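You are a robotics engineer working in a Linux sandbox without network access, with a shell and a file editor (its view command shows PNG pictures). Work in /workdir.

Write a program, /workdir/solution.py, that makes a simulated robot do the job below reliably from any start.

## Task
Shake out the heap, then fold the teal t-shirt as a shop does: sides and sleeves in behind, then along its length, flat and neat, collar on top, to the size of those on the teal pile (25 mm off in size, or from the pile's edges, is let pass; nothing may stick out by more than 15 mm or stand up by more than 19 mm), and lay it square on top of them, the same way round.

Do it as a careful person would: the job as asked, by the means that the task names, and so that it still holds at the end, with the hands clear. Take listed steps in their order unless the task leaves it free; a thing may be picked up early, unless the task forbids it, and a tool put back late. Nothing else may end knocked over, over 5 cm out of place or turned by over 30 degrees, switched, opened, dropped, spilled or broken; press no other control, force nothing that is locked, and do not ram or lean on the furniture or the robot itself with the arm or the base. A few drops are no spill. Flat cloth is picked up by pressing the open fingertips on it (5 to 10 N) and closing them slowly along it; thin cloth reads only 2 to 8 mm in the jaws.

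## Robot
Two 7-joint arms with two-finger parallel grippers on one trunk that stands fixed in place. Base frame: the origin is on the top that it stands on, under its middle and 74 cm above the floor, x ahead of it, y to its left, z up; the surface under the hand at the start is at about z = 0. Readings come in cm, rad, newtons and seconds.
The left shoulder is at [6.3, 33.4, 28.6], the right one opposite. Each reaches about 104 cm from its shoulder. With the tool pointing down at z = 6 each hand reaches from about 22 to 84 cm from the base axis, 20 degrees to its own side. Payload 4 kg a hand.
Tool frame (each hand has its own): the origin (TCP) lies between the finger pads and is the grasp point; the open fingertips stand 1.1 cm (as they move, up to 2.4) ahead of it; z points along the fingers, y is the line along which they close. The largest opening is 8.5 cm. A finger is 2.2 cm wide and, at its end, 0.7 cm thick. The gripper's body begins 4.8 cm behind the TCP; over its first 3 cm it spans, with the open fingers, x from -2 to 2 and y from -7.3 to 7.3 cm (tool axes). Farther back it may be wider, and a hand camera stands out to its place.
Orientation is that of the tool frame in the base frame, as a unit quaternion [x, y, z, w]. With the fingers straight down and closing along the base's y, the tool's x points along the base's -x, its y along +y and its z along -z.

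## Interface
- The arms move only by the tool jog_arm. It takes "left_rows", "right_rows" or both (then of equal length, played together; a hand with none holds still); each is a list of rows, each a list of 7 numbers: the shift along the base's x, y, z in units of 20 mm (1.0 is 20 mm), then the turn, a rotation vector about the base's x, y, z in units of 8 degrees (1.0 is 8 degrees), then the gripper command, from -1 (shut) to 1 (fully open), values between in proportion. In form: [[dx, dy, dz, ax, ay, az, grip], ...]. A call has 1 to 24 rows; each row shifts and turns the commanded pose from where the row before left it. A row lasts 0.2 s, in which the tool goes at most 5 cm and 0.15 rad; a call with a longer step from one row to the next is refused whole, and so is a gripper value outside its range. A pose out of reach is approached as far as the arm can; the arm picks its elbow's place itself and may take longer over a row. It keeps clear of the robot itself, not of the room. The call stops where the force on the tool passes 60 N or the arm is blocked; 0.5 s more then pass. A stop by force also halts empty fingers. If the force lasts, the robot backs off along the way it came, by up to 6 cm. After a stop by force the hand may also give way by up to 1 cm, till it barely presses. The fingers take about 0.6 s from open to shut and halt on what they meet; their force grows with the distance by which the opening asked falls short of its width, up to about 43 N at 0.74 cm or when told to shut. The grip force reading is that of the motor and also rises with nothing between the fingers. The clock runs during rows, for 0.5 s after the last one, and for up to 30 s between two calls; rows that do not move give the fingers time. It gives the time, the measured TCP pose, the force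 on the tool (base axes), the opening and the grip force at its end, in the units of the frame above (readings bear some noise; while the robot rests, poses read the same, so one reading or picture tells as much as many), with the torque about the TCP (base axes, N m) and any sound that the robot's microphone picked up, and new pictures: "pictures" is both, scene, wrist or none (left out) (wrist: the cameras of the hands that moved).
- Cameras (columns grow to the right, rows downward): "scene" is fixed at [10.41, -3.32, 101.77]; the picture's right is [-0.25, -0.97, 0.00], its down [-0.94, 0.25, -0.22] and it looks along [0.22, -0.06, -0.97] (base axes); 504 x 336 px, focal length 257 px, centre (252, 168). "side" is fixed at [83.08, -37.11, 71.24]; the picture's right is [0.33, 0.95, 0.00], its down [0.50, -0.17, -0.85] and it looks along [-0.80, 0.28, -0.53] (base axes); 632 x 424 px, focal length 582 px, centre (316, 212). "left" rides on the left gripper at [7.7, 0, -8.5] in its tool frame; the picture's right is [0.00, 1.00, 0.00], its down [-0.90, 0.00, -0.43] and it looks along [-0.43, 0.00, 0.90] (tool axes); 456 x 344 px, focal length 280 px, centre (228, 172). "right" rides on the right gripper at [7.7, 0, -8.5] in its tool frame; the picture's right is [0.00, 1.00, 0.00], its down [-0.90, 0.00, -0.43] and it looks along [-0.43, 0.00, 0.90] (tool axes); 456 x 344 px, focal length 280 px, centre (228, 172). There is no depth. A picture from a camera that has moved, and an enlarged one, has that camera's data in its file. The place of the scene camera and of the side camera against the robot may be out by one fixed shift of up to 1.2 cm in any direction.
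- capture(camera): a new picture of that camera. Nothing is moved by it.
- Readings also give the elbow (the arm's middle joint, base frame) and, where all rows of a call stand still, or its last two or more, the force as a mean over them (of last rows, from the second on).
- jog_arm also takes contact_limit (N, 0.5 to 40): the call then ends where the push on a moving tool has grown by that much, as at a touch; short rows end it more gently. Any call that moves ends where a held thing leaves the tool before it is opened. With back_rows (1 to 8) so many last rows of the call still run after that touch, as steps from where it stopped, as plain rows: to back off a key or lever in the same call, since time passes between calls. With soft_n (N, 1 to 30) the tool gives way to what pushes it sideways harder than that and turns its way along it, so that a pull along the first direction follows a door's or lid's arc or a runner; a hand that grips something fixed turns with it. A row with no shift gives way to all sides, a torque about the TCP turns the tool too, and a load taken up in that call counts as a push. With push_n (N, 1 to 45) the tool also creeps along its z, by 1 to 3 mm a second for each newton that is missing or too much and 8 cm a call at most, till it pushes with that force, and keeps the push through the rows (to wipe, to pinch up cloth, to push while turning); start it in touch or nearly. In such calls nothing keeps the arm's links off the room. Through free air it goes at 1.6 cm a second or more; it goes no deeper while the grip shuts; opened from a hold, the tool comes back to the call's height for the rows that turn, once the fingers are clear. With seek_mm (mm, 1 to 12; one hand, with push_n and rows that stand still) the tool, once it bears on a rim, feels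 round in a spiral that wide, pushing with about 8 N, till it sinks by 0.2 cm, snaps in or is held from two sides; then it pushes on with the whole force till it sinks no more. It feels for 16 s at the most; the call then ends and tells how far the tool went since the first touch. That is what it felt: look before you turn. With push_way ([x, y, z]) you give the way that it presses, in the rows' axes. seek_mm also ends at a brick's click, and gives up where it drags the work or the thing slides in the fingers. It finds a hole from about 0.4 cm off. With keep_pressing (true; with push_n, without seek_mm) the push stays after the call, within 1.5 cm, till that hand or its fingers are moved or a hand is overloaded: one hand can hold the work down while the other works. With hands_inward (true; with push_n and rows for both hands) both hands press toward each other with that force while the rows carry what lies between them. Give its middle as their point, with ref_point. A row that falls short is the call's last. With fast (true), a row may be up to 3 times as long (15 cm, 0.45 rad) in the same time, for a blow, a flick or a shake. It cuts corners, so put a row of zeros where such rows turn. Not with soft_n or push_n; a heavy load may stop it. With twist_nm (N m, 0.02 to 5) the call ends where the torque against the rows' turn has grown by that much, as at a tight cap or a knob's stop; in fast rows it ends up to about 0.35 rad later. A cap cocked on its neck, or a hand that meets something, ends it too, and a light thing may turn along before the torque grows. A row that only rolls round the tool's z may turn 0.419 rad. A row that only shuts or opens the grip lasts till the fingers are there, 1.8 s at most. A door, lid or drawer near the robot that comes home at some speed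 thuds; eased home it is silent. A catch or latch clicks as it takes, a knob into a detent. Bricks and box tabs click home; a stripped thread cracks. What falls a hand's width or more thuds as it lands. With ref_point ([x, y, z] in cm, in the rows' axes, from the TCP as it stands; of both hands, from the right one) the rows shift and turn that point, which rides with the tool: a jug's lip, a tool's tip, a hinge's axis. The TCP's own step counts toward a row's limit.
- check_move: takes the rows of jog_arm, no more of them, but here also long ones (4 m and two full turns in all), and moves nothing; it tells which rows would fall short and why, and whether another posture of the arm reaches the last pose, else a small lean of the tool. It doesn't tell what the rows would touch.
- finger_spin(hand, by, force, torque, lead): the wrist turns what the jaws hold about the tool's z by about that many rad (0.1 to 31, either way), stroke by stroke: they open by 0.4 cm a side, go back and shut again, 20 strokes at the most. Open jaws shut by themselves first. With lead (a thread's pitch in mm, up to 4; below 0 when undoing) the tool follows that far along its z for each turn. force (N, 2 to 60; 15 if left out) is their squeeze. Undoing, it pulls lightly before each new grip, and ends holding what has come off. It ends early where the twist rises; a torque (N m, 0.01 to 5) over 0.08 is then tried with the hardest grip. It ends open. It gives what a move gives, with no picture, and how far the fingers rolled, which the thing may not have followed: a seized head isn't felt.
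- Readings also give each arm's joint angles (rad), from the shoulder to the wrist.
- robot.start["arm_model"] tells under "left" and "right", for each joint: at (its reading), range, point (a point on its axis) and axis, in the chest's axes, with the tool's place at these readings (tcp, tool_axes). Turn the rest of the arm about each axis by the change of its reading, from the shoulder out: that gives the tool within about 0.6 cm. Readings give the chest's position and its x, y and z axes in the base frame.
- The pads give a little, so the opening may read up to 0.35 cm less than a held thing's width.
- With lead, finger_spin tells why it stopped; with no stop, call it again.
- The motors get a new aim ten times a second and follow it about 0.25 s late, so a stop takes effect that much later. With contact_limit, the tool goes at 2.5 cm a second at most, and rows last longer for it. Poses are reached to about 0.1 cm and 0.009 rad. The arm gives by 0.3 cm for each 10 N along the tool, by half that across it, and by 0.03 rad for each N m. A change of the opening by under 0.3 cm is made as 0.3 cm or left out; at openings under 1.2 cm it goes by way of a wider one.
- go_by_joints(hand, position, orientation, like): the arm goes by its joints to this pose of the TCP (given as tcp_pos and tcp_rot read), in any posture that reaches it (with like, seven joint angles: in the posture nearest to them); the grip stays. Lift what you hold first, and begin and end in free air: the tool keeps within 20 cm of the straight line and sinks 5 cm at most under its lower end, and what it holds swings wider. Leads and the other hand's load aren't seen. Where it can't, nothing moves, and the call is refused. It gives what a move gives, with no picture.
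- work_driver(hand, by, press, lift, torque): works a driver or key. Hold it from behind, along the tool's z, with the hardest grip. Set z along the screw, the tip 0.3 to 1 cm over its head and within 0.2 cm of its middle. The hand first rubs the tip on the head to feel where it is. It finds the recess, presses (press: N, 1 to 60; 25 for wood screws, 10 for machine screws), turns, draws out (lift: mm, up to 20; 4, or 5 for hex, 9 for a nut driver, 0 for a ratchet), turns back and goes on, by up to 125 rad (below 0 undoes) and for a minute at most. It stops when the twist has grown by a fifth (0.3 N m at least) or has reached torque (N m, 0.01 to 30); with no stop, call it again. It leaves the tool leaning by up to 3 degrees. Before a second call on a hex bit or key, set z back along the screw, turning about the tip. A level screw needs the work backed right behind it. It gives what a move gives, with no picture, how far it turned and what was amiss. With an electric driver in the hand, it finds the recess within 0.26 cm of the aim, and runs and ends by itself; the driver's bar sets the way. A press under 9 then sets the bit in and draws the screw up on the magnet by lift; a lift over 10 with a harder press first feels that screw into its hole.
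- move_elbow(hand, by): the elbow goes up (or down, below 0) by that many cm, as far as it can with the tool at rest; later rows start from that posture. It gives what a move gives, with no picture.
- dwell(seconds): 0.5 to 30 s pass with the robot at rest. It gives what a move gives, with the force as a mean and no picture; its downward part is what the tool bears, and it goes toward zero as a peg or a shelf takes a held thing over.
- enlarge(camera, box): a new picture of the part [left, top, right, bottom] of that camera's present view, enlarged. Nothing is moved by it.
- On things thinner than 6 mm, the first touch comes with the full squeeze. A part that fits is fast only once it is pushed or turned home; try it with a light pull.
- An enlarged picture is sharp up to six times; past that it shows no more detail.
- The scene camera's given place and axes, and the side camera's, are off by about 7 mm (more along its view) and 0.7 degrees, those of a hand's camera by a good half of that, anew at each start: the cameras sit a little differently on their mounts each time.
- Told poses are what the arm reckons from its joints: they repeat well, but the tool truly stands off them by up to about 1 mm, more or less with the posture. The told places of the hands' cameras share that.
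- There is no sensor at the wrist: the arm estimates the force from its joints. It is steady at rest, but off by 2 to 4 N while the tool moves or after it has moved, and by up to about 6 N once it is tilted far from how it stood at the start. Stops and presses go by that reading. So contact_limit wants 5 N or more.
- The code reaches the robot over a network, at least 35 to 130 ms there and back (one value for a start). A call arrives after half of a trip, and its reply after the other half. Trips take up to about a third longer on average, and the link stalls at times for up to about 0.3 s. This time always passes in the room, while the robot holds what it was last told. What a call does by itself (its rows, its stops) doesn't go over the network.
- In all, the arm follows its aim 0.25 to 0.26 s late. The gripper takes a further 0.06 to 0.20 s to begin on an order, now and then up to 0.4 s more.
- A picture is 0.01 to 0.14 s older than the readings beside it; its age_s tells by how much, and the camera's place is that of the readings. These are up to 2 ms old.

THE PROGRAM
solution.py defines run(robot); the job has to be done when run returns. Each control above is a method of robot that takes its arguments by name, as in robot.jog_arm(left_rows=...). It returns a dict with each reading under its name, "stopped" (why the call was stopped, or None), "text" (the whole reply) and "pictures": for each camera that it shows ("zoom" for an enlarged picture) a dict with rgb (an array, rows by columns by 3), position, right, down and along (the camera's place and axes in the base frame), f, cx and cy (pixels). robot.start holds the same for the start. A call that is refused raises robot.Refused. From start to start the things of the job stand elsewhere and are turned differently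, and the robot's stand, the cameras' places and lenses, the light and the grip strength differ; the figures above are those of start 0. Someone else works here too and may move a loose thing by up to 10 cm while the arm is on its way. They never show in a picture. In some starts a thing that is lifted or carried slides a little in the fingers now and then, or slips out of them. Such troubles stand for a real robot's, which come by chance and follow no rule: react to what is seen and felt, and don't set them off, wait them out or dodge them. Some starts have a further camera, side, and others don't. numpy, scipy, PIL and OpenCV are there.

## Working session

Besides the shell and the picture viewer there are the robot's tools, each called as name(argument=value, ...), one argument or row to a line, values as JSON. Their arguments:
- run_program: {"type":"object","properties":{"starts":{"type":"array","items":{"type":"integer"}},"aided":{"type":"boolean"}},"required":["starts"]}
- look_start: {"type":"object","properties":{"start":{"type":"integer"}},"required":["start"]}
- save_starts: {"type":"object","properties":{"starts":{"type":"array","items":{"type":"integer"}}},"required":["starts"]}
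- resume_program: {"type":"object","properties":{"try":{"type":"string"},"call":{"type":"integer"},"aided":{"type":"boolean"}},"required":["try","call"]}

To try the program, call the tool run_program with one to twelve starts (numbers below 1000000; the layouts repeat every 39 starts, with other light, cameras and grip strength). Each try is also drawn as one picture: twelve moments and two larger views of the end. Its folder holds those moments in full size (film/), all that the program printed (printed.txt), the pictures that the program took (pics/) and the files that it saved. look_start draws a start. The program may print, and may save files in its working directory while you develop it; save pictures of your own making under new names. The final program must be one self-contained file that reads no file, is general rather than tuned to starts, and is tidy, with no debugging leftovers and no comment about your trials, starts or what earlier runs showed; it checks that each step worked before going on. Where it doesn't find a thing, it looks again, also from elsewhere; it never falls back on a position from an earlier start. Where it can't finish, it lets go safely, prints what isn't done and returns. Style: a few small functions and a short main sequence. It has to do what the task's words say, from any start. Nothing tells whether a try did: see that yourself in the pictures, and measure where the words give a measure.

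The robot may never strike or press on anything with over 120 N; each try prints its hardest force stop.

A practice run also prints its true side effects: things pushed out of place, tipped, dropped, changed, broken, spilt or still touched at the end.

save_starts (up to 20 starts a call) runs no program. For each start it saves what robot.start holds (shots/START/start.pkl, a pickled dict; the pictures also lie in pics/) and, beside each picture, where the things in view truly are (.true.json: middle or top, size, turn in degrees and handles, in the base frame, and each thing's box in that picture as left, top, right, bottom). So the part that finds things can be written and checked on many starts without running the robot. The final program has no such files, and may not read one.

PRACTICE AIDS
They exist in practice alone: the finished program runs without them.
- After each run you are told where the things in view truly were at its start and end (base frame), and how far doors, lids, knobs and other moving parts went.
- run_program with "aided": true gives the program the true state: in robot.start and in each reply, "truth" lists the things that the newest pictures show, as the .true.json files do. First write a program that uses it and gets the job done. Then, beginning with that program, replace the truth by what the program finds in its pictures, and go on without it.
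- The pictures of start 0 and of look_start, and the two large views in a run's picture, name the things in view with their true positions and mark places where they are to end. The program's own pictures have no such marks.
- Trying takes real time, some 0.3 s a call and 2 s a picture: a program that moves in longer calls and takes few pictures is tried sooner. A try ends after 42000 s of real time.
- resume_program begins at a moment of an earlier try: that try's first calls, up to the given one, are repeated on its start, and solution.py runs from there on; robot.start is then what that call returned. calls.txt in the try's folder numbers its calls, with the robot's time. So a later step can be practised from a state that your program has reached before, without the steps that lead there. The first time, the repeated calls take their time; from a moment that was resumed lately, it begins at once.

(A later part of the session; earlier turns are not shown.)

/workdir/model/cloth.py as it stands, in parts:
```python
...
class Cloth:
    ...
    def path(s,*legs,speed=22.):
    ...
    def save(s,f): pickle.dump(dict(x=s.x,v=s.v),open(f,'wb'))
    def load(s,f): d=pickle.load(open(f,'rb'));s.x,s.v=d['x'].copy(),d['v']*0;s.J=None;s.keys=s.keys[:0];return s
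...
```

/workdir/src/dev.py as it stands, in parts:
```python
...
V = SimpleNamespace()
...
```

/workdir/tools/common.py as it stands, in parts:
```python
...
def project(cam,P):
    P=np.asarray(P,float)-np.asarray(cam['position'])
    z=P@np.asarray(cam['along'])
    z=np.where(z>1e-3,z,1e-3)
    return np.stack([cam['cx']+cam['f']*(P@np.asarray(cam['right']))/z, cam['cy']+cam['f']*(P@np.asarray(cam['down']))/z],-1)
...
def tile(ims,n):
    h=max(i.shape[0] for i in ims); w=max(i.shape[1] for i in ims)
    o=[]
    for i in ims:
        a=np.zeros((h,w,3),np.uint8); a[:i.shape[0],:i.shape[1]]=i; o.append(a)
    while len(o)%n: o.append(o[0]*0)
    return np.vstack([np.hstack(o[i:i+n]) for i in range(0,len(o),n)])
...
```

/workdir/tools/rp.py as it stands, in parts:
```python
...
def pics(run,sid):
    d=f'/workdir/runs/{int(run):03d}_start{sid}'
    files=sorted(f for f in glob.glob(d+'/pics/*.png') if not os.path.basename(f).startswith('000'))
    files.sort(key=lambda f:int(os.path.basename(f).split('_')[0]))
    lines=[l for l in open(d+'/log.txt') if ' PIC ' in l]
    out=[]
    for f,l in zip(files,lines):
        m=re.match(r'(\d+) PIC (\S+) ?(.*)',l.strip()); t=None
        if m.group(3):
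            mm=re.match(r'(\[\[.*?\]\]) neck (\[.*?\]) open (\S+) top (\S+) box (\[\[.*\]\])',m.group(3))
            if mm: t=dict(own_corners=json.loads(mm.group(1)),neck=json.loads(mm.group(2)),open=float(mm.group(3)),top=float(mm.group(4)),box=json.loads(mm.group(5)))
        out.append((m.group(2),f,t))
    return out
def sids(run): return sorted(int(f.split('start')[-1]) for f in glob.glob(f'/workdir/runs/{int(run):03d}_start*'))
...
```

```bash
cd /workdir; for s in 0 19 23 6 21 13 12 8 25 30 2 7; do echo "== $s"; grep -E "^##|TROUBLE" runs/015_start$s/log.txt | grep -vE "regrip|## true|## tip|## pile|## caught" | cut -c1-190; done
```

```text
== 0
## diagonal neck=[32.9, -56.1, 0.0] heading=135.39 score=0.71 yellow=49.41
## collar neck=[30.8, -62.0, 0.0] heading=86.72 score=0.85 yellow=0.0
## line side=[53.0, -5.8, 0.0] shoulder=[51.3, -56.8, 0.0] hem=[50.1, 0.4, 0.0] length=57.27
## collar neck=[32.6, -64.9, 0.0] heading=88.05 score=0.89 yellow=60.12
## line side=[57.2, -8.7, 0.0] shoulder=[47.0, -61.6, 0.0] hem=[48.6, -3.2, 0.0] length=58.49
## collar neck=[23.3, -63.3, 0.0] heading=85.71 score=0.85 yellow=0.0
## half near=[-12.1, -14.4] grips=[[17.4, 28.7], [65.3, 15.9]]
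## collar neck=[24.3, -63.0, 0.0] heading=87.13 score=0.78 yellow=0.0
## strip widths=[25.1, 25.1, 25.7, 26.0, 27.2, 27.5] mids=[0.6, 0.9, 0.8, 0.5, 0.6, 0.4]
## hem ends=[65.8, 65.2]
## collar neck=[28.4, -11.0, 0.0] heading=90.02 score=0.64 yellow=0.0
## collar neck=[34.8, -23.1, 0.0] heading=86.04 score=0.87 yellow=0.0
## packet widths=[25.6, 30.5, 31.0, 27.2] mids=[1.1, -1.1, -3.5, 1.8]
== 19
## diagonal neck=[38.6, -39.6, 0.0] heading=135.05 score=0.75 yellow=14.4
## collar neck=[33.3, -48.9, 0.0] heading=87.68 score=0.85 yellow=0.0
## line side=[55.4, 8.1, 0.0] shoulder=[53.8, -43.5, 0.0] hem=[52.4, 14.5, 0.0] length=58.02
## collar neck=[31.3, -49.1, 0.0] heading=87.54 score=0.85 yellow=59.31
## line side=[57.2, 8.5, 0.0] shoulder=[45.8, -45.9, 0.0] hem=[48.8, 14.8, 0.0] length=60.8
## collar neck=[24.7, -49.7, 0.0] heading=85.39 score=0.87 yellow=0.0
## half near=[-13.8, -16.6] grips=[[17.7, 31.7], [66.5, 19.5]]
## collar neck=[25.5, -49.2, 0.0] heading=85.55 score=0.83 yellow=0.0
## strip widths=[26.6, 27.1, 27.1, 13.0, 27.2, 26.9] mids=[-0.3, -0.8, -1.1, 5.2, -2.7, -3.1]
## hem ends=[67.0, 67.4]
## collar neck=[39.3, -12.5, 0.0] heading=79.63 score=0.81 yellow=0.0
## SHORT hand=left want=[50.0, -9.1, 4.2] text=t: 284.6
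## SHORT hand=right want=[30.4, -5.5, 4.2] text=t: 284.6
## SHORT hand=left want=[53.9, -4.1, 23.0] text=t: 287.5
## SHORT hand=right want=[33.9, -2.5, 22.5] text=t: 287.5
## SHORT hand=left want=[38.5, -3.0, 35.4] text=t: 291.0
## collar neck=[39.3, -12.4, 0.0] heading=76.52 score=0.68 yellow=0.0
## packet widths=[26.3, 26.5, 27.9, 28.2] mids=[-0.4, -0.4, -0.7, -1.7]
## SHORT hand=left want=[50.4, -9.1, 14.0] text=t: 292.0
## SHORT hand=left want=[49.6, -12.7, 10.5] text=t: 293.3
## SHORT hand=right want=[29.1, -7.8, 10.5] text=t: 293.3
## SHORT hand=left want=[49.6, -12.7, 3.5] text=t: 294.1
## SHORT hand=right want=[29.1, -7.8, 3.5] text=t: 294.1
TROUBLE the left hand holds no cloth
== 23
## diagonal neck=[43.0, -59.9, 0.0] heading=137.54 score=0.81 yellow=44.82
## collar neck=[38.9, -69.2, 0.0] heading=85.96 score=0.82 yellow=0.0
## line side=[61.4, -13.5, 0.0] shoulder=[59.5, -64.4, 0.0] hem=[58.5, -6.5, 0.0] length=57.91
## collar neck=[40.7, -69.2, 0.0] heading=88.82 score=0.83 yellow=59.31
## line side=[65.0, -11.5, 0.0] shoulder=[55.1, -65.7, 0.0] hem=[56.5, -5.6, 0.0] length=60.09
## collar neck=[30.9, -69.7, 0.0] heading=84.08 score=0.89 yellow=0.0
## half near=[-13.0, -17.0] grips=[[18.4, 33.4], [65.7, 18.5]]
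## collar neck=[31.4, -69.6, 0.0] heading=86.14 score=0.83 yellow=0.0
## strip widths=[27.4, 27.8, 27.8, 28.4, 28.1, 27.8] mids=[1.2, 0.6, 0.4, -0.2, -0.8, -1.1]
## hem ends=[66.1, 67.7]
## collar neck=[38.1, -24.0, 0.0] heading=84.2 score=0.89 yellow=0.0
## collar neck=[36.4, -26.5, 0.0] heading=78.46 score=0.89 yellow=0.0
## packet widths=[28.6, 29.2, 29.5, 29.2] mids=[0.5, 0.2, 0.0, -0.4]
## SHORT hand=right want=[27.0, -21.9, 10.3] text=t: 331.3
## SHORT hand=left want=[47.6, -26.2, 3.3] text=t: 333.5
## SHORT hand=right want=[27.0, -21.9, 3.3] text=t: 333.5
TROUBLE the left hand holds no cloth
== 6
## diagonal neck=[41.3, -41.0, 0.0] heading=133.97 score=0.77 yellow=9.63
## collar neck=[40.2, -49.3, 0.0] heading=87.73 score=0.82 yellow=0.0
## line side=[61.7, 7.9, 0.0] shoulder=[60.7, -43.8, 0.0] hem=[58.7, 13.6, 0.0] length=57.46
## collar neck=[41.4, -49.2, 0.0] heading=89.83 score=0.84 yellow=57.78
## line side=[66.5, 8.1, 0.0] shoulder=[55.7, -45.4, 0.0] hem=[58.0, 13.6, 0.0] length=59.03
## collar neck=[32.5, -50.6, 0.0] heading=85.62 score=0.89 yellow=0.0
## half near=[-14.1, -17.6] grips=[[18.3, 32.2], [65.3, 19.5]]
## collar neck=[33.2, -50.3, 0.0] heading=86.48 score=0.84 yellow=0.0
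## strip widths=[28.3, 28.4, 28.1, 14.8, 28.4, 28.0] mids=[0.2, -0.2, -0.6, 5.3, -2.4, -2.4]
## hem ends=[65.6, 66.5]
## collar neck=[38.5, -30.4, 0.0] heading=114.6 score=0.68 yellow=0.0
## collar neck=[37.9, -28.7, 0.0] heading=100.0 score=0.68 yellow=0.0
## packet widths=[26.9, 32.1, 31.6, 30.6] mids=[1.3, 5.0, 5.9, 7.0]
## SHORT hand=left want=[51.0, -23.8, 3.3] text=t: 287.8
TROUBLE the left hand holds no cloth
== 21
## diagonal neck=[38.5, -59.1, 0.0] heading=134.2 score=0.74 yellow=12.06
## collar neck=[34.1, -67.2, 0.0] heading=86.11 score=0.84 yellow=0.0
## line side=[57.5, -11.8, 0.0] shoulder=[54.7, -62.3, 0.0] hem=[54.7, -5.3, 0.0] length=56.93
## collar neck=[34.5, -69.3, 0.0] heading=86.91 score=0.87 yellow=56.7
## line side=[61.3, -13.3, 0.0] shoulder=[49.0, -66.3, 0.0] hem=[53.0, -6.8, 0.0] length=59.7
## collar neck=[29.1, -70.5, 0.0] heading=85.16 score=0.9 yellow=0.0
## half near=[-14.9, -18.8] grips=[[14.4, 28.2], [65.3, 19.5]]
## collar neck=[29.7, -70.2, 0.0] heading=84.94 score=0.87 yellow=0.0
## strip widths=[28.4, 28.4, 28.5, 16.4, 28.7, 28.4] mids=[-0.6, -0.8, -1.2, 3.1, -3.6, -4.5]
## hem ends=[65.4, 66.5]
## collar neck=[25.1, -29.5, 0.0] heading=72.64 score=0.61 yellow=0.0
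TROUBLE stopped in row 1 (left hand): the arm was blocked (arm near the other arm); the commanded pose is now the measured one
== 13
## diagonal neck=[42.3, -59.6, 0.0] heading=133.89 score=0.73 yellow=13.68
## collar neck=[39.8, -65.2, 0.0] heading=89.83 score=0.84 yellow=0.0
## line side=[59.0, -8.7, 0.0] shoulder=[60.1, -58.9, 0.0] hem=[55.7, -2.0, 0.0] length=57.08
## collar neck=[39.0, -67.5, 0.0] heading=88.22 score=0.84 yellow=58.86
## line side=[63.8, -9.8, 0.0] shoulder=[53.4, -64.1, 0.0] hem=[55.2, -4.1, 0.0] length=60.09
## collar neck=[32.0, -68.7, 0.0] heading=86.51 score=0.83 yellow=0.0
## half near=[-13.7, -17.1] grips=[[18.4, 33.2], [66.2, 18.6]]
## collar neck=[33.1, -68.3, 0.0] heading=87.81 score=0.83 yellow=0.0
## strip widths=[27.4, 27.4, 27.1, 20.5, 27.1, 27.1] mids=[-0.1, -0.3, -0.4, 2.0, -2.0, -2.3]
## hem ends=[65.8, 66.4]
## collar neck=[37.9, -24.3, 0.0] heading=83.31 score=0.84 yellow=0.0
## collar neck=[37.9, -24.2, 0.0] heading=83.67 score=0.85 yellow=0.0
## packet widths=[28.5, 28.5, 28.8, 28.8] mids=[-0.2, -0.6, -1.1, -1.2]
== 12
## diagonal neck=[38.4, -50.0, 0.0] heading=133.95 score=0.79 yellow=10.89
## collar neck=[31.9, -58.9, 0.0] heading=85.64 score=0.87 yellow=0.0
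## line side=[56.0, -3.5, 0.0] shoulder=[52.5, -54.2, 0.0] hem=[53.3, 2.8, 0.0] length=57.02
## collar neck=[33.3, -58.0, 0.0] heading=88.4 score=0.88 yellow=55.8
## line side=[58.4, -1.1, 0.0] shoulder=[47.7, -54.6, 0.0] hem=[49.9, 4.9, 0.0] length=59.5
## collar neck=[26.1, -59.5, 0.0] heading=87.11 score=0.93 yellow=0.0
## half near=[-13.2, -15.2] grips=[[16.7, 32.2], [62.3, 21.1]]
## collar neck=[27.3, -59.4, 0.0] heading=88.07 score=0.9 yellow=0.0
## strip widths=[26.2, 26.5, 26.8, 15.0, 28.3, 26.8] mids=[-0.2, -0.2, 0.0, 5.4, -0.3, -0.8]
## hem ends=[63.9, 66.5]
## collar neck=[37.4, -23.6, 0.0] heading=83.56 score=0.85 yellow=0.0
## collar neck=[37.1, -24.0, 0.0] heading=83.6 score=0.81 yellow=0.0
## packet widths=[26.6, 28.2, 28.5, 29.7] mids=[0.2, 0.6, 0.0, -0.1]
== 8
## diagonal neck=[39.9, -43.2, 0.0] heading=129.84 score=0.77 yellow=48.24
## collar neck=[40.4, -51.7, 0.0] heading=89.05 score=0.83 yellow=0.0
## line side=[59.9, 5.5, 0.0] shoulder=[60.7, -45.8, 0.0] hem=[56.6, 12.4, 0.0] length=58.3
## collar neck=[40.9, -52.8, 0.0] heading=88.63 score=0.81 yellow=57.06
## line side=[65.0, 4.7, 0.0] shoulder=[55.3, -49.3, 0.0] hem=[56.4, 10.9, 0.0] length=60.19
## collar neck=[32.6, -54.1, 0.0] heading=85.72 score=0.88 yellow=0.0
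## half near=[-14.7, -17.3] grips=[[18.6, 33.6], [66.3, 18.3]]
## collar neck=[33.5, -53.6, 0.0] heading=86.25 score=0.84 yellow=0.0
## strip widths=[27.5, 27.2, 27.5, 28.3, 28.7, 28.6] mids=[-0.8, -1.1, -1.1, -1.8, -2.3, -2.9]
## hem ends=[67.1, 67.4]
## collar neck=[40.0, -18.2, 0.0] heading=82.54 score=0.86 yellow=0.0
## collar neck=[39.7, -18.4, 0.0] heading=82.41 score=0.86 yellow=0.0
## packet widths=[27.0, 27.3, 27.4, 27.7] mids=[-0.6, -0.9, -1.1, -1.5]
== 25
## diagonal neck=[42.9, -46.3, 0.0] heading=135.81 score=0.74 yellow=10.62
## collar neck=[35.6, -54.3, 0.0] heading=86.22 score=0.84 yellow=0.0
## line side=[58.1, 1.8, 0.0] shoulder=[56.2, -49.3, 0.0] hem=[55.2, 8.8, 0.0] length=58.2
## collar neck=[35.9, -54.5, 0.0] heading=88.17 score=0.84 yellow=54.9
## line side=[61.7, 3.3, 0.0] shoulder=[50.3, -51.1, 0.0] hem=[53.3, 9.1, 0.0] length=60.3
## collar neck=[28.3, -55.1, 0.0] heading=84.99 score=0.86 yellow=0.0
## half near=[-15.1, -18.6] grips=[[18.1, 32.7], [66.4, 19.0]]
## collar neck=[29.3, -54.9, 0.0] heading=86.61 score=0.84 yellow=0.0
## strip widths=[27.8, 27.4, 27.5, 15.8, 27.8, 27.5] mids=[-1.0, -1.2, -1.3, 4.1, -2.5, -2.8]
## hem ends=[67.3, 68.3]
## collar neck=[39.5, -18.8, 0.0] heading=80.1 score=0.92 yellow=0.0
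## collar neck=[39.0, -19.1, 0.0] heading=81.27 score=0.92 yellow=0.0
## packet widths=[28.1, 28.3, 28.7, 28.7] mids=[-0.4, -0.3, -0.4, -0.7]
== 30
## diagonal neck=[42.7, -51.2, 0.0] heading=136.55 score=0.79 yellow=11.43
## collar neck=[41.2, -56.6, 0.0] heading=86.56 score=0.85 yellow=0.0
## line side=[62.3, -1.4, 0.0] shoulder=[61.8, -51.5, 0.0] hem=[59.1, 6.1, 0.0] length=57.7
## collar neck=[40.5, -60.1, 0.0] heading=88.29 score=0.84 yellow=56.52
## line side=[65.3, -3.6, 0.0] shoulder=[54.9, -56.7, 0.0] hem=[56.8, 2.8, 0.0] length=59.49
## collar neck=[34.3, -61.0, 0.0] heading=88.5 score=0.91 yellow=0.0
## half near=[-14.3, -15.9] grips=[[18.0, 32.9], [61.2, 23.1]]
## collar neck=[35.5, -60.6, 0.0] heading=89.12 score=0.88 yellow=0.0
## strip widths=[27.1, 27.1, 28.0, 30.5, 33.4, 31.5] mids=[-0.6, -0.9, -1.0, -0.3, 1.2, 0.5]
## hem ends=[62.3, 65.5]
## collar neck=[43.0, -25.6, 0.0] heading=91.11 score=0.85 yellow=0.0
## collar neck=[42.6, -26.2, 0.0] heading=91.27 score=0.74 yellow=0.0
## packet widths=[27.7, 27.7, 28.6, 29.8] mids=[-0.1, -0.1, 0.4, 0.5]
== 2
## diagonal neck=[41.9, -41.9, 0.0] heading=133.95 score=0.8 yellow=7.11
## collar neck=[34.5, -49.1, 0.0] heading=88.6 score=0.85 yellow=0.0
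## line side=[55.4, 7.8, 0.0] shoulder=[54.8, -43.4, 0.0] hem=[52.3, 13.9, 0.0] length=57.34
## collar neck=[33.1, -49.1, 0.0] heading=87.19 score=0.87 yellow=53.37
## line side=[58.4, 7.8, 0.0] shoulder=[47.5, -46.0, 0.0] hem=[49.9, 13.9, 0.0] length=59.9
## collar neck=[26.9, -49.8, 0.0] heading=86.6 score=0.9 yellow=0.0
## half near=[-14.0, -17.0] grips=[[18.1, 33.2], [65.9, 19.3]]
## collar neck=[26.7, -49.4, 0.0] heading=86.55 score=0.9 yellow=0.0
## strip widths=[27.4, 27.2, 27.2, 15.2, 29.3, 29.0] mids=[-0.4, -0.6, -0.8, 5.4, -1.4, -1.4]
## hem ends=[66.4, 65.9]
## collar neck=[36.0, -14.9, 0.0] heading=80.8 score=0.86 yellow=0.0
## collar neck=[35.4, -15.2, 0.0] heading=80.37 score=0.92 yellow=0.0
## packet widths=[26.9, 28.0, 28.6, 28.7] mids=[-0.6, 0.0, 0.3, 0.0]
TROUBLE the right hand holds no cloth
== 7
## diagonal neck=[40.0, -50.4, 0.0] heading=133.79 score=0.71 yellow=32.04
## collar neck=[32.5, -53.1, 0.0] heading=80.95 score=0.85 yellow=0.0
## line side=[56.6, -1.0, 0.0] shoulder=[53.4, -50.1, 0.0] hem=[53.9, 6.7, 0.0] length=56.77
## collar neck=[34.2, -57.9, 0.0] heading=87.72 score=0.83 yellow=59.85
## line side=[59.0, -1.9, 0.0] shoulder=[48.6, -54.6, 0.0] hem=[50.5, 4.3, 0.0] length=59.0
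## collar neck=[27.5, -58.7, 0.0] heading=86.28 score=0.87 yellow=0.0
## half near=[-14.1, -17.1] grips=[[17.9, 32.5], [65.1, 18.9]]
## collar neck=[27.8, -58.2, 0.0] heading=89.19 score=0.85 yellow=0.0
## strip widths=[26.5, 26.8, 26.8, 27.7, 28.0, 27.7] mids=[-0.1, -0.1, 0.1, 0.2, 0.5, 0.3]
## hem ends=[65.2, 65.9]
## collar neck=[38.6, -20.7, 0.0] heading=84.39 score=0.85 yellow=0.0
## collar neck=[38.1, -21.2, 0.0] heading=84.22 score=0.89 yellow=0.0
## packet widths=[29.0, 28.8, 28.8, 28.9] mids=[-0.1, -0.3, -0.3, -0.3]
```

```bash
cd /workdir; cat > tools/nth.py <<'EOF'
# nth.py out ncol scale run sids tagregex index [crop l,t,r,b]
import sys,os,re; sys.path.insert(0,os.path.dirname(__file__))
from rp import *
out,n,sc,run,ss,pat,idx=sys.argv[1],int(sys.argv[2]),float(sys.argv[3]),sys.argv[4],sys.argv[5],sys.argv[6],int(sys.argv[7])
crop=list(map(float,sys.argv[8].split(','))) if len(sys.argv)>8 else (0,0,1,1)
ims=[]
for sid in (sids(run) if ss=='all' else ss.split(',')):
    L=[p for p in pics(run,sid) if re.search(pat,p[0])]
    if not L or idx>=len(L): continue
    tag,f,t=L[idx]; c=load(f); k=sc*456/c['rgb'].shape[1]
    im=np.ascontiguousarray(cv2.resize(c['rgb'],None,fx=k,fy=k,interpolation=cv2.INTER_AREA if k<1 else cv2.INTER_CUBIC))
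    for i,p in enumerate(project(c,p)*k for p in ((t['own_corners']+[t['neck']]) if t else [])):
        if np.abs(p).max()<3000: cv2.circle(im,(int(p[0]),int(p[1])),2,[(255,0,0),(255,128,0),(255,0,255),(80,80,255),(255,255,255)][i],-1)
    h,w=im.shape[:2]; im=np.ascontiguousarray(im[int(crop[1]*h):int(crop[3]*h),int(crop[0]*w):int(crop[2]*w)])
    cv2.putText(im,f"{sid} {tag[-22:]} top={t['top'] if t else ''}",(3,14),0,0.45,(255,255,0),1); ims.append(im)
save(out,tile(ims,n))
EOF
python tools/nth.py view/a.png 4 1.25 015 all draw_over_edge-overview 2 0.1,0.03,0.9,0.85; python tools/nth.py view/b.png 4 1.25 015 all fold_far_side-overview 0 0.1,0.2,0.9,0.85
```

```text
(no output)
```

View /workdir/view/a.png

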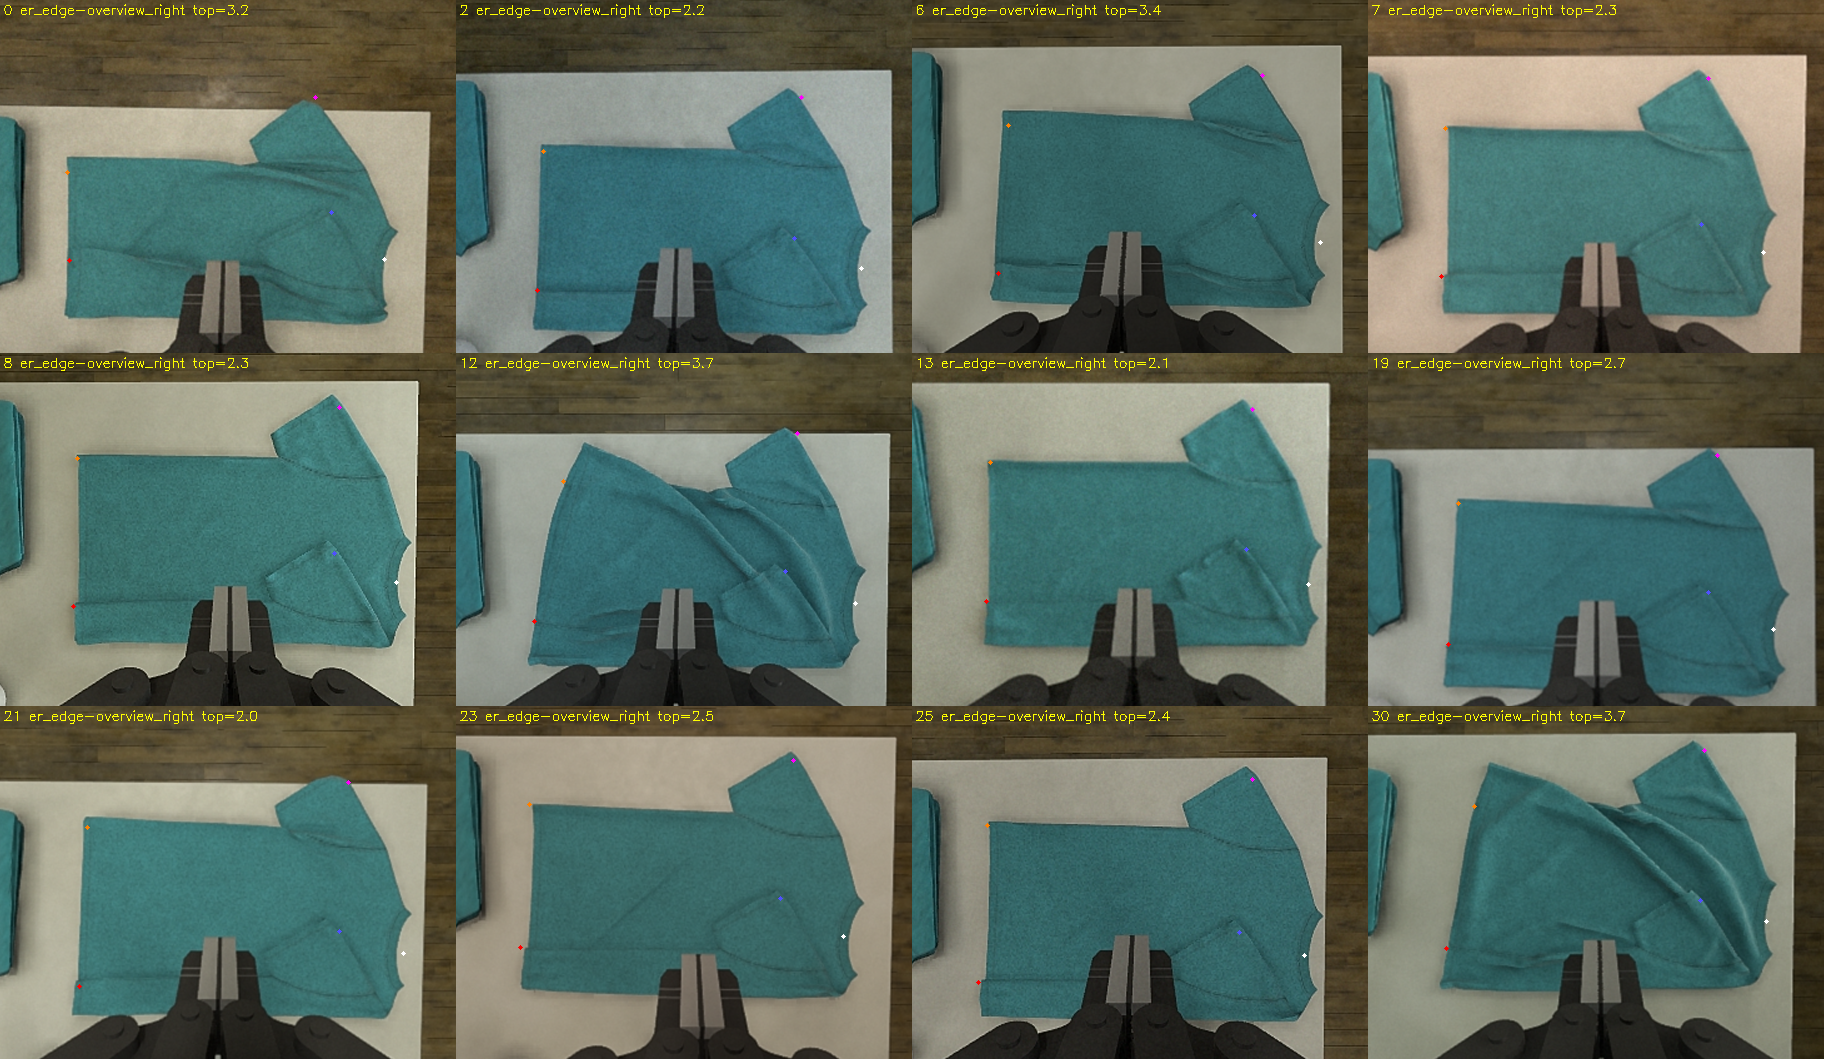

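View /workdir/view/b.png

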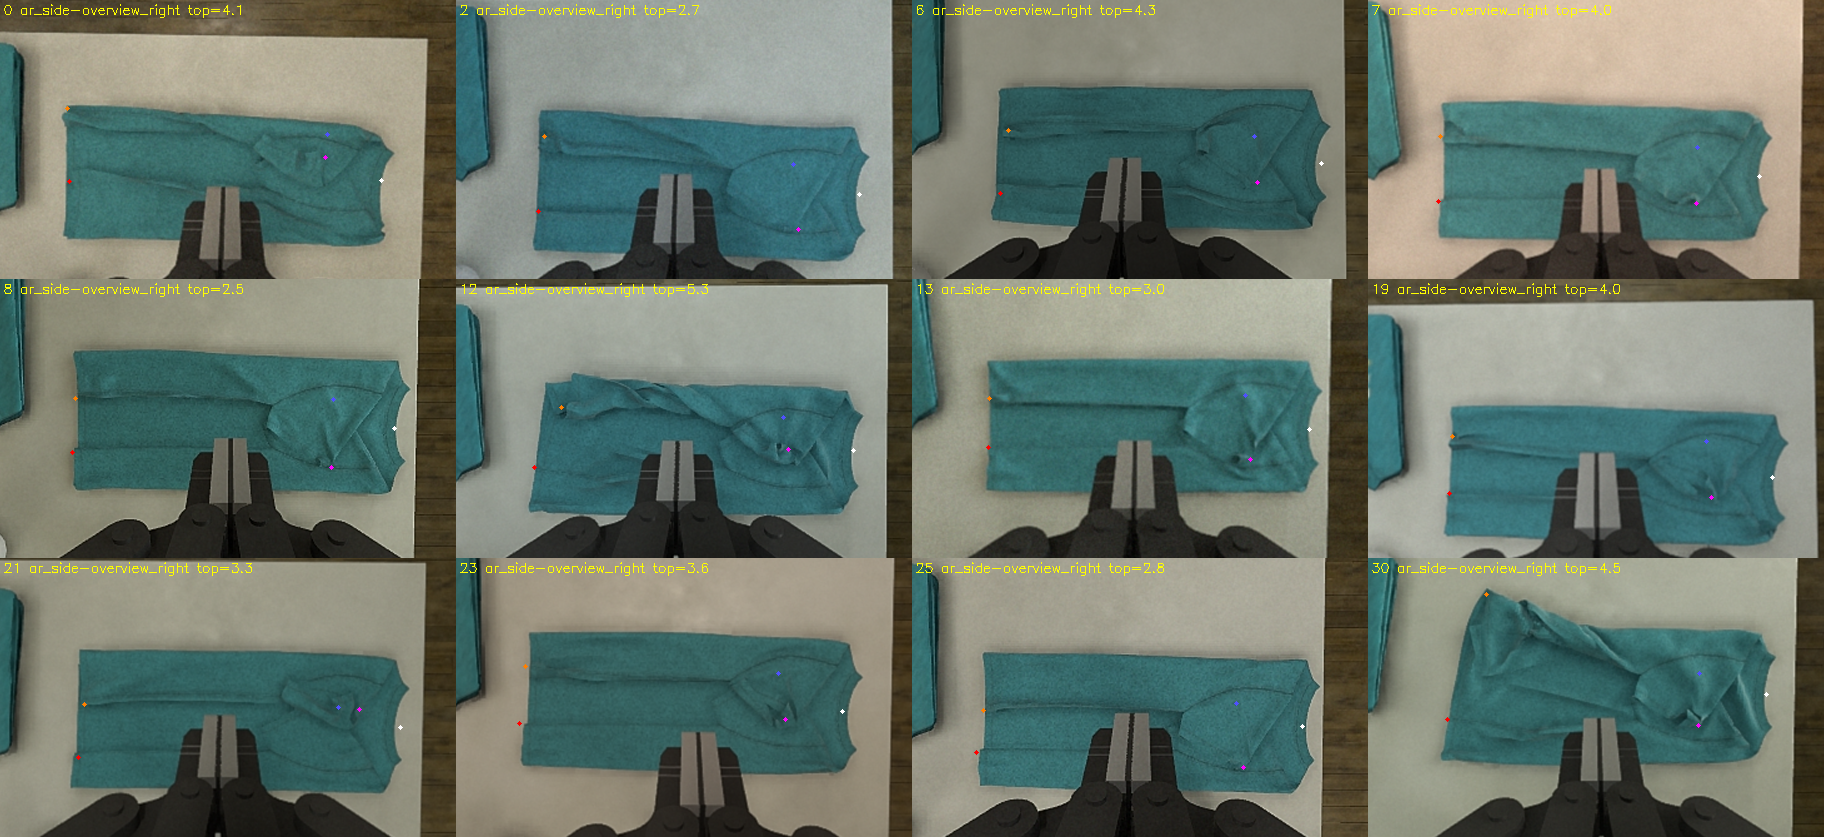

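```bash
cd /workdir; cat > tools/grips.py <<'EOF'
import re,glob,sys
run=sys.argv[1]
for d in sorted(glob.glob(f'/workdir/runs/{run}_start*'),key=lambda s:int(s.split('start')[1])):
    L=open(d+'/log.txt').read().split('\n'); V=eval(L[0].split(' ',2)[2]); out=[]
    for l in L:
        m=re.match(r'(\d+) (\S+) t=',l)
        if not m: continue
        st=m.group(2); w=re.findall(r'w([\d.]+)/([\d.]+)',l); s=' '.join(f'{float(a):.2f}/{float(b):.0f}' for a,b in w if float(a)<2)
        if st.endswith('/pinch') or st=='catch_lowest/set_grip': out.append(f"\n   {st.split('/')[0][:14]:14} {s}")
        elif st.endswith('squeeze'): out.append(f' > {s}')
        elif st.endswith('/shake') : out.append(f' [{s}]')
    print(d.split('start')[1],'last',V.get('last'),V.get('regrip'),''.join(out))
EOF
python tools/grips.py 015
```

```text
0 last 2.3 (0.45, 1.0) 
   lift_heap      0.84/23 [0.76/20]
   catch_lowest   0.36/43 0.76/20 [0.36/43 0.72/18]
   take_shoulder  0.36/43 0.48/8 > 0.36/42 0.32/43 [0.36/43 0.32/42]
   take_far_line  0.40/5 0.20/43 > 0.20/43 0.20/43 [0.20/42 0.20/42]
   take_far_line  0.40/43 0.36/42 [0.40/43 0.36/42]
   fold_far_side  0.24/43 0.20/43
   fold_length    0.80/19 0.68/13 > 0.76/19 0.64/11 > 0.76/19 0.44/43
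   lay_on_pile    0.76/20 0.40/43
2 last 2.3 (0.7, 1.0) 
   lift_heap      0.76/14 > 0.73/20 [0.68/20]
   catch_lowest   0.32/30 0.68/19 [0.32/30 0.68/19]
   take_shoulder  0.32/30 0.43/6 > 0.32/30 0.32/30 [0.32/30 0.32/30]
   take_far_line  0.49/8 0.41/6 > 0.35/29 0.32/30 [0.35/30 0.32/30]
   take_far_line  0.49/8 0.43/6 > 0.35/30 0.32/30 [0.35/30 0.32/29]
   fold_far_side  0.24/30 0.27/8 > 0.24/30 0.24/22
   fold_length    0.73/6 0.43/30 > 0.41/9 0.43/30 > 0.35/11 0.43/30
   lay_on_pile    0.16/30 0.08/30
6 last 0.75 (0.45, 1.0) 
   lift_heap      0.84/6 > 0.66/20 [0.66/20]
   catch_lowest   0.24/35 0.66/20 [0.24/34 0.63/19]
   take_shoulder  0.24/35 0.28/34 [0.24/35 0.28/34]
   take_far_line  0.77/4 0.21/23 > 0.32/35 0.21/23 [0.32/34 0.21/23]
   take_far_line  0.28/29 0.32/32 [0.28/28 0.32/32]
   fold_far_side  0.24/32 0.24/29
   fold_length    0.63/4 0.73/8 > 0.38/35 0.56/27
   lay_on_pile    0.00/25 0.00/28
7 last 0.75 (1.0, 1.0) 
   lift_heap      0.79/8 > 0.65/9 > 0.48/30 [0.48/31]
   catch_lowest   0.31/19 0.48/31 [0.31/19 0.43/31]
   take_shoulder  0.31/18 0.53/4 > 0.31/19 0.36/10 > 0.31/19 0.31/31 [0.31/19 0.31/31]
   take_far_line  0.60/6 0.31/31 > 0.36/12 0.31/31 > 0.31/31 0.31/31 [0.31/31 0.31/30]
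   take_far_line  0.29/31 0.60/6 > 0.29/31 0.41/31 [0.29/30 0.41/31]
   fold_far_side  0.36/31 0.19/31
   fold_length    0.72/10 0.84/10 > 0.67/16 0.60/7 > 0.67/17 0.48/31
   lay_on_pile    0.84/24 0.79/12 > 0.84/25 0.55/23
8 last 0.75 (0.7, 1.0) 
   lift_heap      0.85/8 > 0.79/6 > 0.56/25 [0.49/23]
   catch_lowest   0.32/25 0.49/23 [0.29/24 0.49/23]
   take_shoulder  0.29/25 0.23/21 [0.29/25 0.20/20]
   take_far_line  0.76/3 0.23/23 > 0.32/25 0.23/23 [0.32/25 0.23/23]
   take_far_line  0.59/3 0.68/4 > 0.29/24 0.36/24 [0.29/25 0.36/25]
   fold_far_side  0.32/25 0.20/23
   fold_length    0.76/3 0.43/25 > 0.40/25 0.43/25
   lay_on_pile    0.72/5 0.68/14 > 0.40/25 0.43/26
12 last 2.3 (0.45, 1.0) 
   lift_heap      0.64/15 > 0.64/15 > 0.52/36 [0.52/36]
   catch_lowest   0.29/36 0.52/36 [0.29/36 0.52/36]
   take_shoulder  0.29/36 0.40/35 [0.29/36 0.36/36]
   take_far_line  0.48/25 0.36/10 > 0.48/24 0.33/36 [0.48/24 0.33/36]
   take_far_line  0.23/9 0.44/7 > 0.20/36 0.33/36 [0.20/36 0.33/36]
   fold_far_side  0.40/13 0.29/11 > 0.33/36 0.23/36
   fold_length    0.23/5 0.16/36 > 0.20/35 0.16/36
   lay_on_pile    0.64/14 0.68/30 > 0.64/14 0.68/29 > 0.56/35 0.68/29
13 last 0.75 (1.0, 1.0) 
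   lift_heap      0.56/26 [0.52/24]
   catch_lowest   0.40/36 0.52/24 [0.40/36 0.52/24]
   take_shoulder  0.40/35 0.36/30 [0.40/36 0.32/30]
   take_far_line  0.36/34 0.32/34 [0.36/34 0.32/34]
   take_far_line  0.28/34 0.32/36 [0.24/34 0.32/36]
   fold_far_side  0.44/36 0.28/36
   fold_length    0.76/10 0.88/6 > 0.68/19 0.44/36
   lay_on_pile    0.84/9 0.84/23 > 0.52/36 0.84/24
19 last 0.75 (0.7, 1.0) 
   lift_heap      0.76/12 > 0.55/31 [0.55/31]
   catch_lowest   0.29/31 0.55/30 [0.29/31 0.51/31]
   take_shoulder  0.29/31 0.25/31 [0.29/30 0.25/31]
   take_far_line  0.61/6 0.61/4 > 0.40/31 0.32/31 [0.40/30 0.32/31]
   take_far_line  0.55/5 0.61/6 > 0.36/30 0.36/31 [0.36/30 0.36/31]
   fold_far_side  0.55/3 0.21/30 > 0.29/31 0.21/31
   fold_length    0.72/6 0.68/6 > 0.68/5 0.32/30 > 0.44/31 0.32/31
   lay_on_pile    0.00/25 0.00/25
21 last 2.3 (0.7, 1.0) 
   lift_heap      0.53/40 [0.47/40]
   catch_lowest   0.28/40 0.47/39 [0.28/40 0.47/40]
   take_shoulder  0.28/40 0.31/10 > 0.28/40 0.25/40 [0.28/39 0.25/40]
   take_far_line  0.31/7 0.40/8 > 0.25/40 0.28/40 [0.25/39 0.28/40]
   take_far_line  0.43/5 0.31/40 > 0.25/35 0.31/40 [0.25/35 0.31/40]
   fold_far_side  0.25/40 0.25/15 > 0.25/40 0.19/36
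   fold_length    0.47/9 0.87/11 > 0.37/35 0.84/10 > 0.37/35 0.78/17
23 last 2.3 (1.0, 1.0) 
   lift_heap      0.60/11 > 0.44/27 [0.44/27]
   catch_lowest   0.36/6 0.44/26 > 0.36/6 0.44/26 > 0.32/12 0.44/26 [0.32/12 0.40/27]
   take_shoulder  0.32/26 0.44/5 > 0.32/27 0.36/8 > 0.32/26 0.32/27 [0.32/26 0.32/27]
   take_far_line  0.40/6 0.40/3 > 0.36/10 0.24/6 > 0.32/27 0.24/4 [0.32/27 0.24/5]
   take_far_line  0.52/6 0.44/16 > 0.32/26 0.44/16 [0.32/27 0.40/27]
   fold_far_side  0.24/27 0.32/4 > 0.24/27 0.20/27
   fold_length    0.32/5 0.68/10 > 0.28/8 0.60/17 > 0.28/10 0.60/17
   lay_on_pile    0.00/20 0.00/21
25 last 2.3 (1.0, 1.0) 
   lift_heap      0.72/13 > 0.68/17 [0.65/18]
   catch_lowest   0.29/26 0.65/17 [0.29/26 0.65/17]
   take_shoulder  0.29/26 0.47/4 > 0.29/25 0.32/26 [0.29/26 0.32/26]
   take_far_line  0.25/26 0.44/3 > 0.25/26 0.32/10 > 0.25/26 0.32/8 [0.25/26 0.32/8]
   take_far_line  0.55/3 0.40/26 > 0.32/10 0.40/25 > 0.32/8 0.40/26 [0.32/8 0.36/26]
   fold_far_side  0.44/7 0.36/4 > 0.32/26 0.25/5 > 0.32/26 0.25/11
   fold_length    0.65/5 0.68/6 > 0.44/26 0.36/26
   lay_on_pile    0.68/22 0.36/7 > 0.68/22 0.21/7 > 0.68/22 0.15/26
30 last 0.75 (0.45, 1.0) 
   lift_heap      0.80/9 > 0.56/25 [0.56/23]
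   catch_lowest   0.27/38 0.56/24 [0.27/38 0.53/22]
   take_shoulder  0.27/38 0.24/37 [0.27/38 0.24/37]
   take_far_line  0.32/36 0.32/38 [0.32/36 0.32/37]
   take_far_line  0.20/32 0.32/31 [0.20/32 0.32/31]
   fold_far_side  0.20/30 0.27/30
   fold_length    0.15/38 0.12/23
   lay_on_pile    0.71/7 0.68/10 > 0.44/38 0.59/6 > 0.44/38 0.36/37
```

```bash
cd /workdir; python tools/nth.py view/a.png 4 1.0 015 all 'fold_length_left' 0; python tools/nth.py view/b.png 4 1.0 015 all fold_length-look 0
```

```text
(no output)
```

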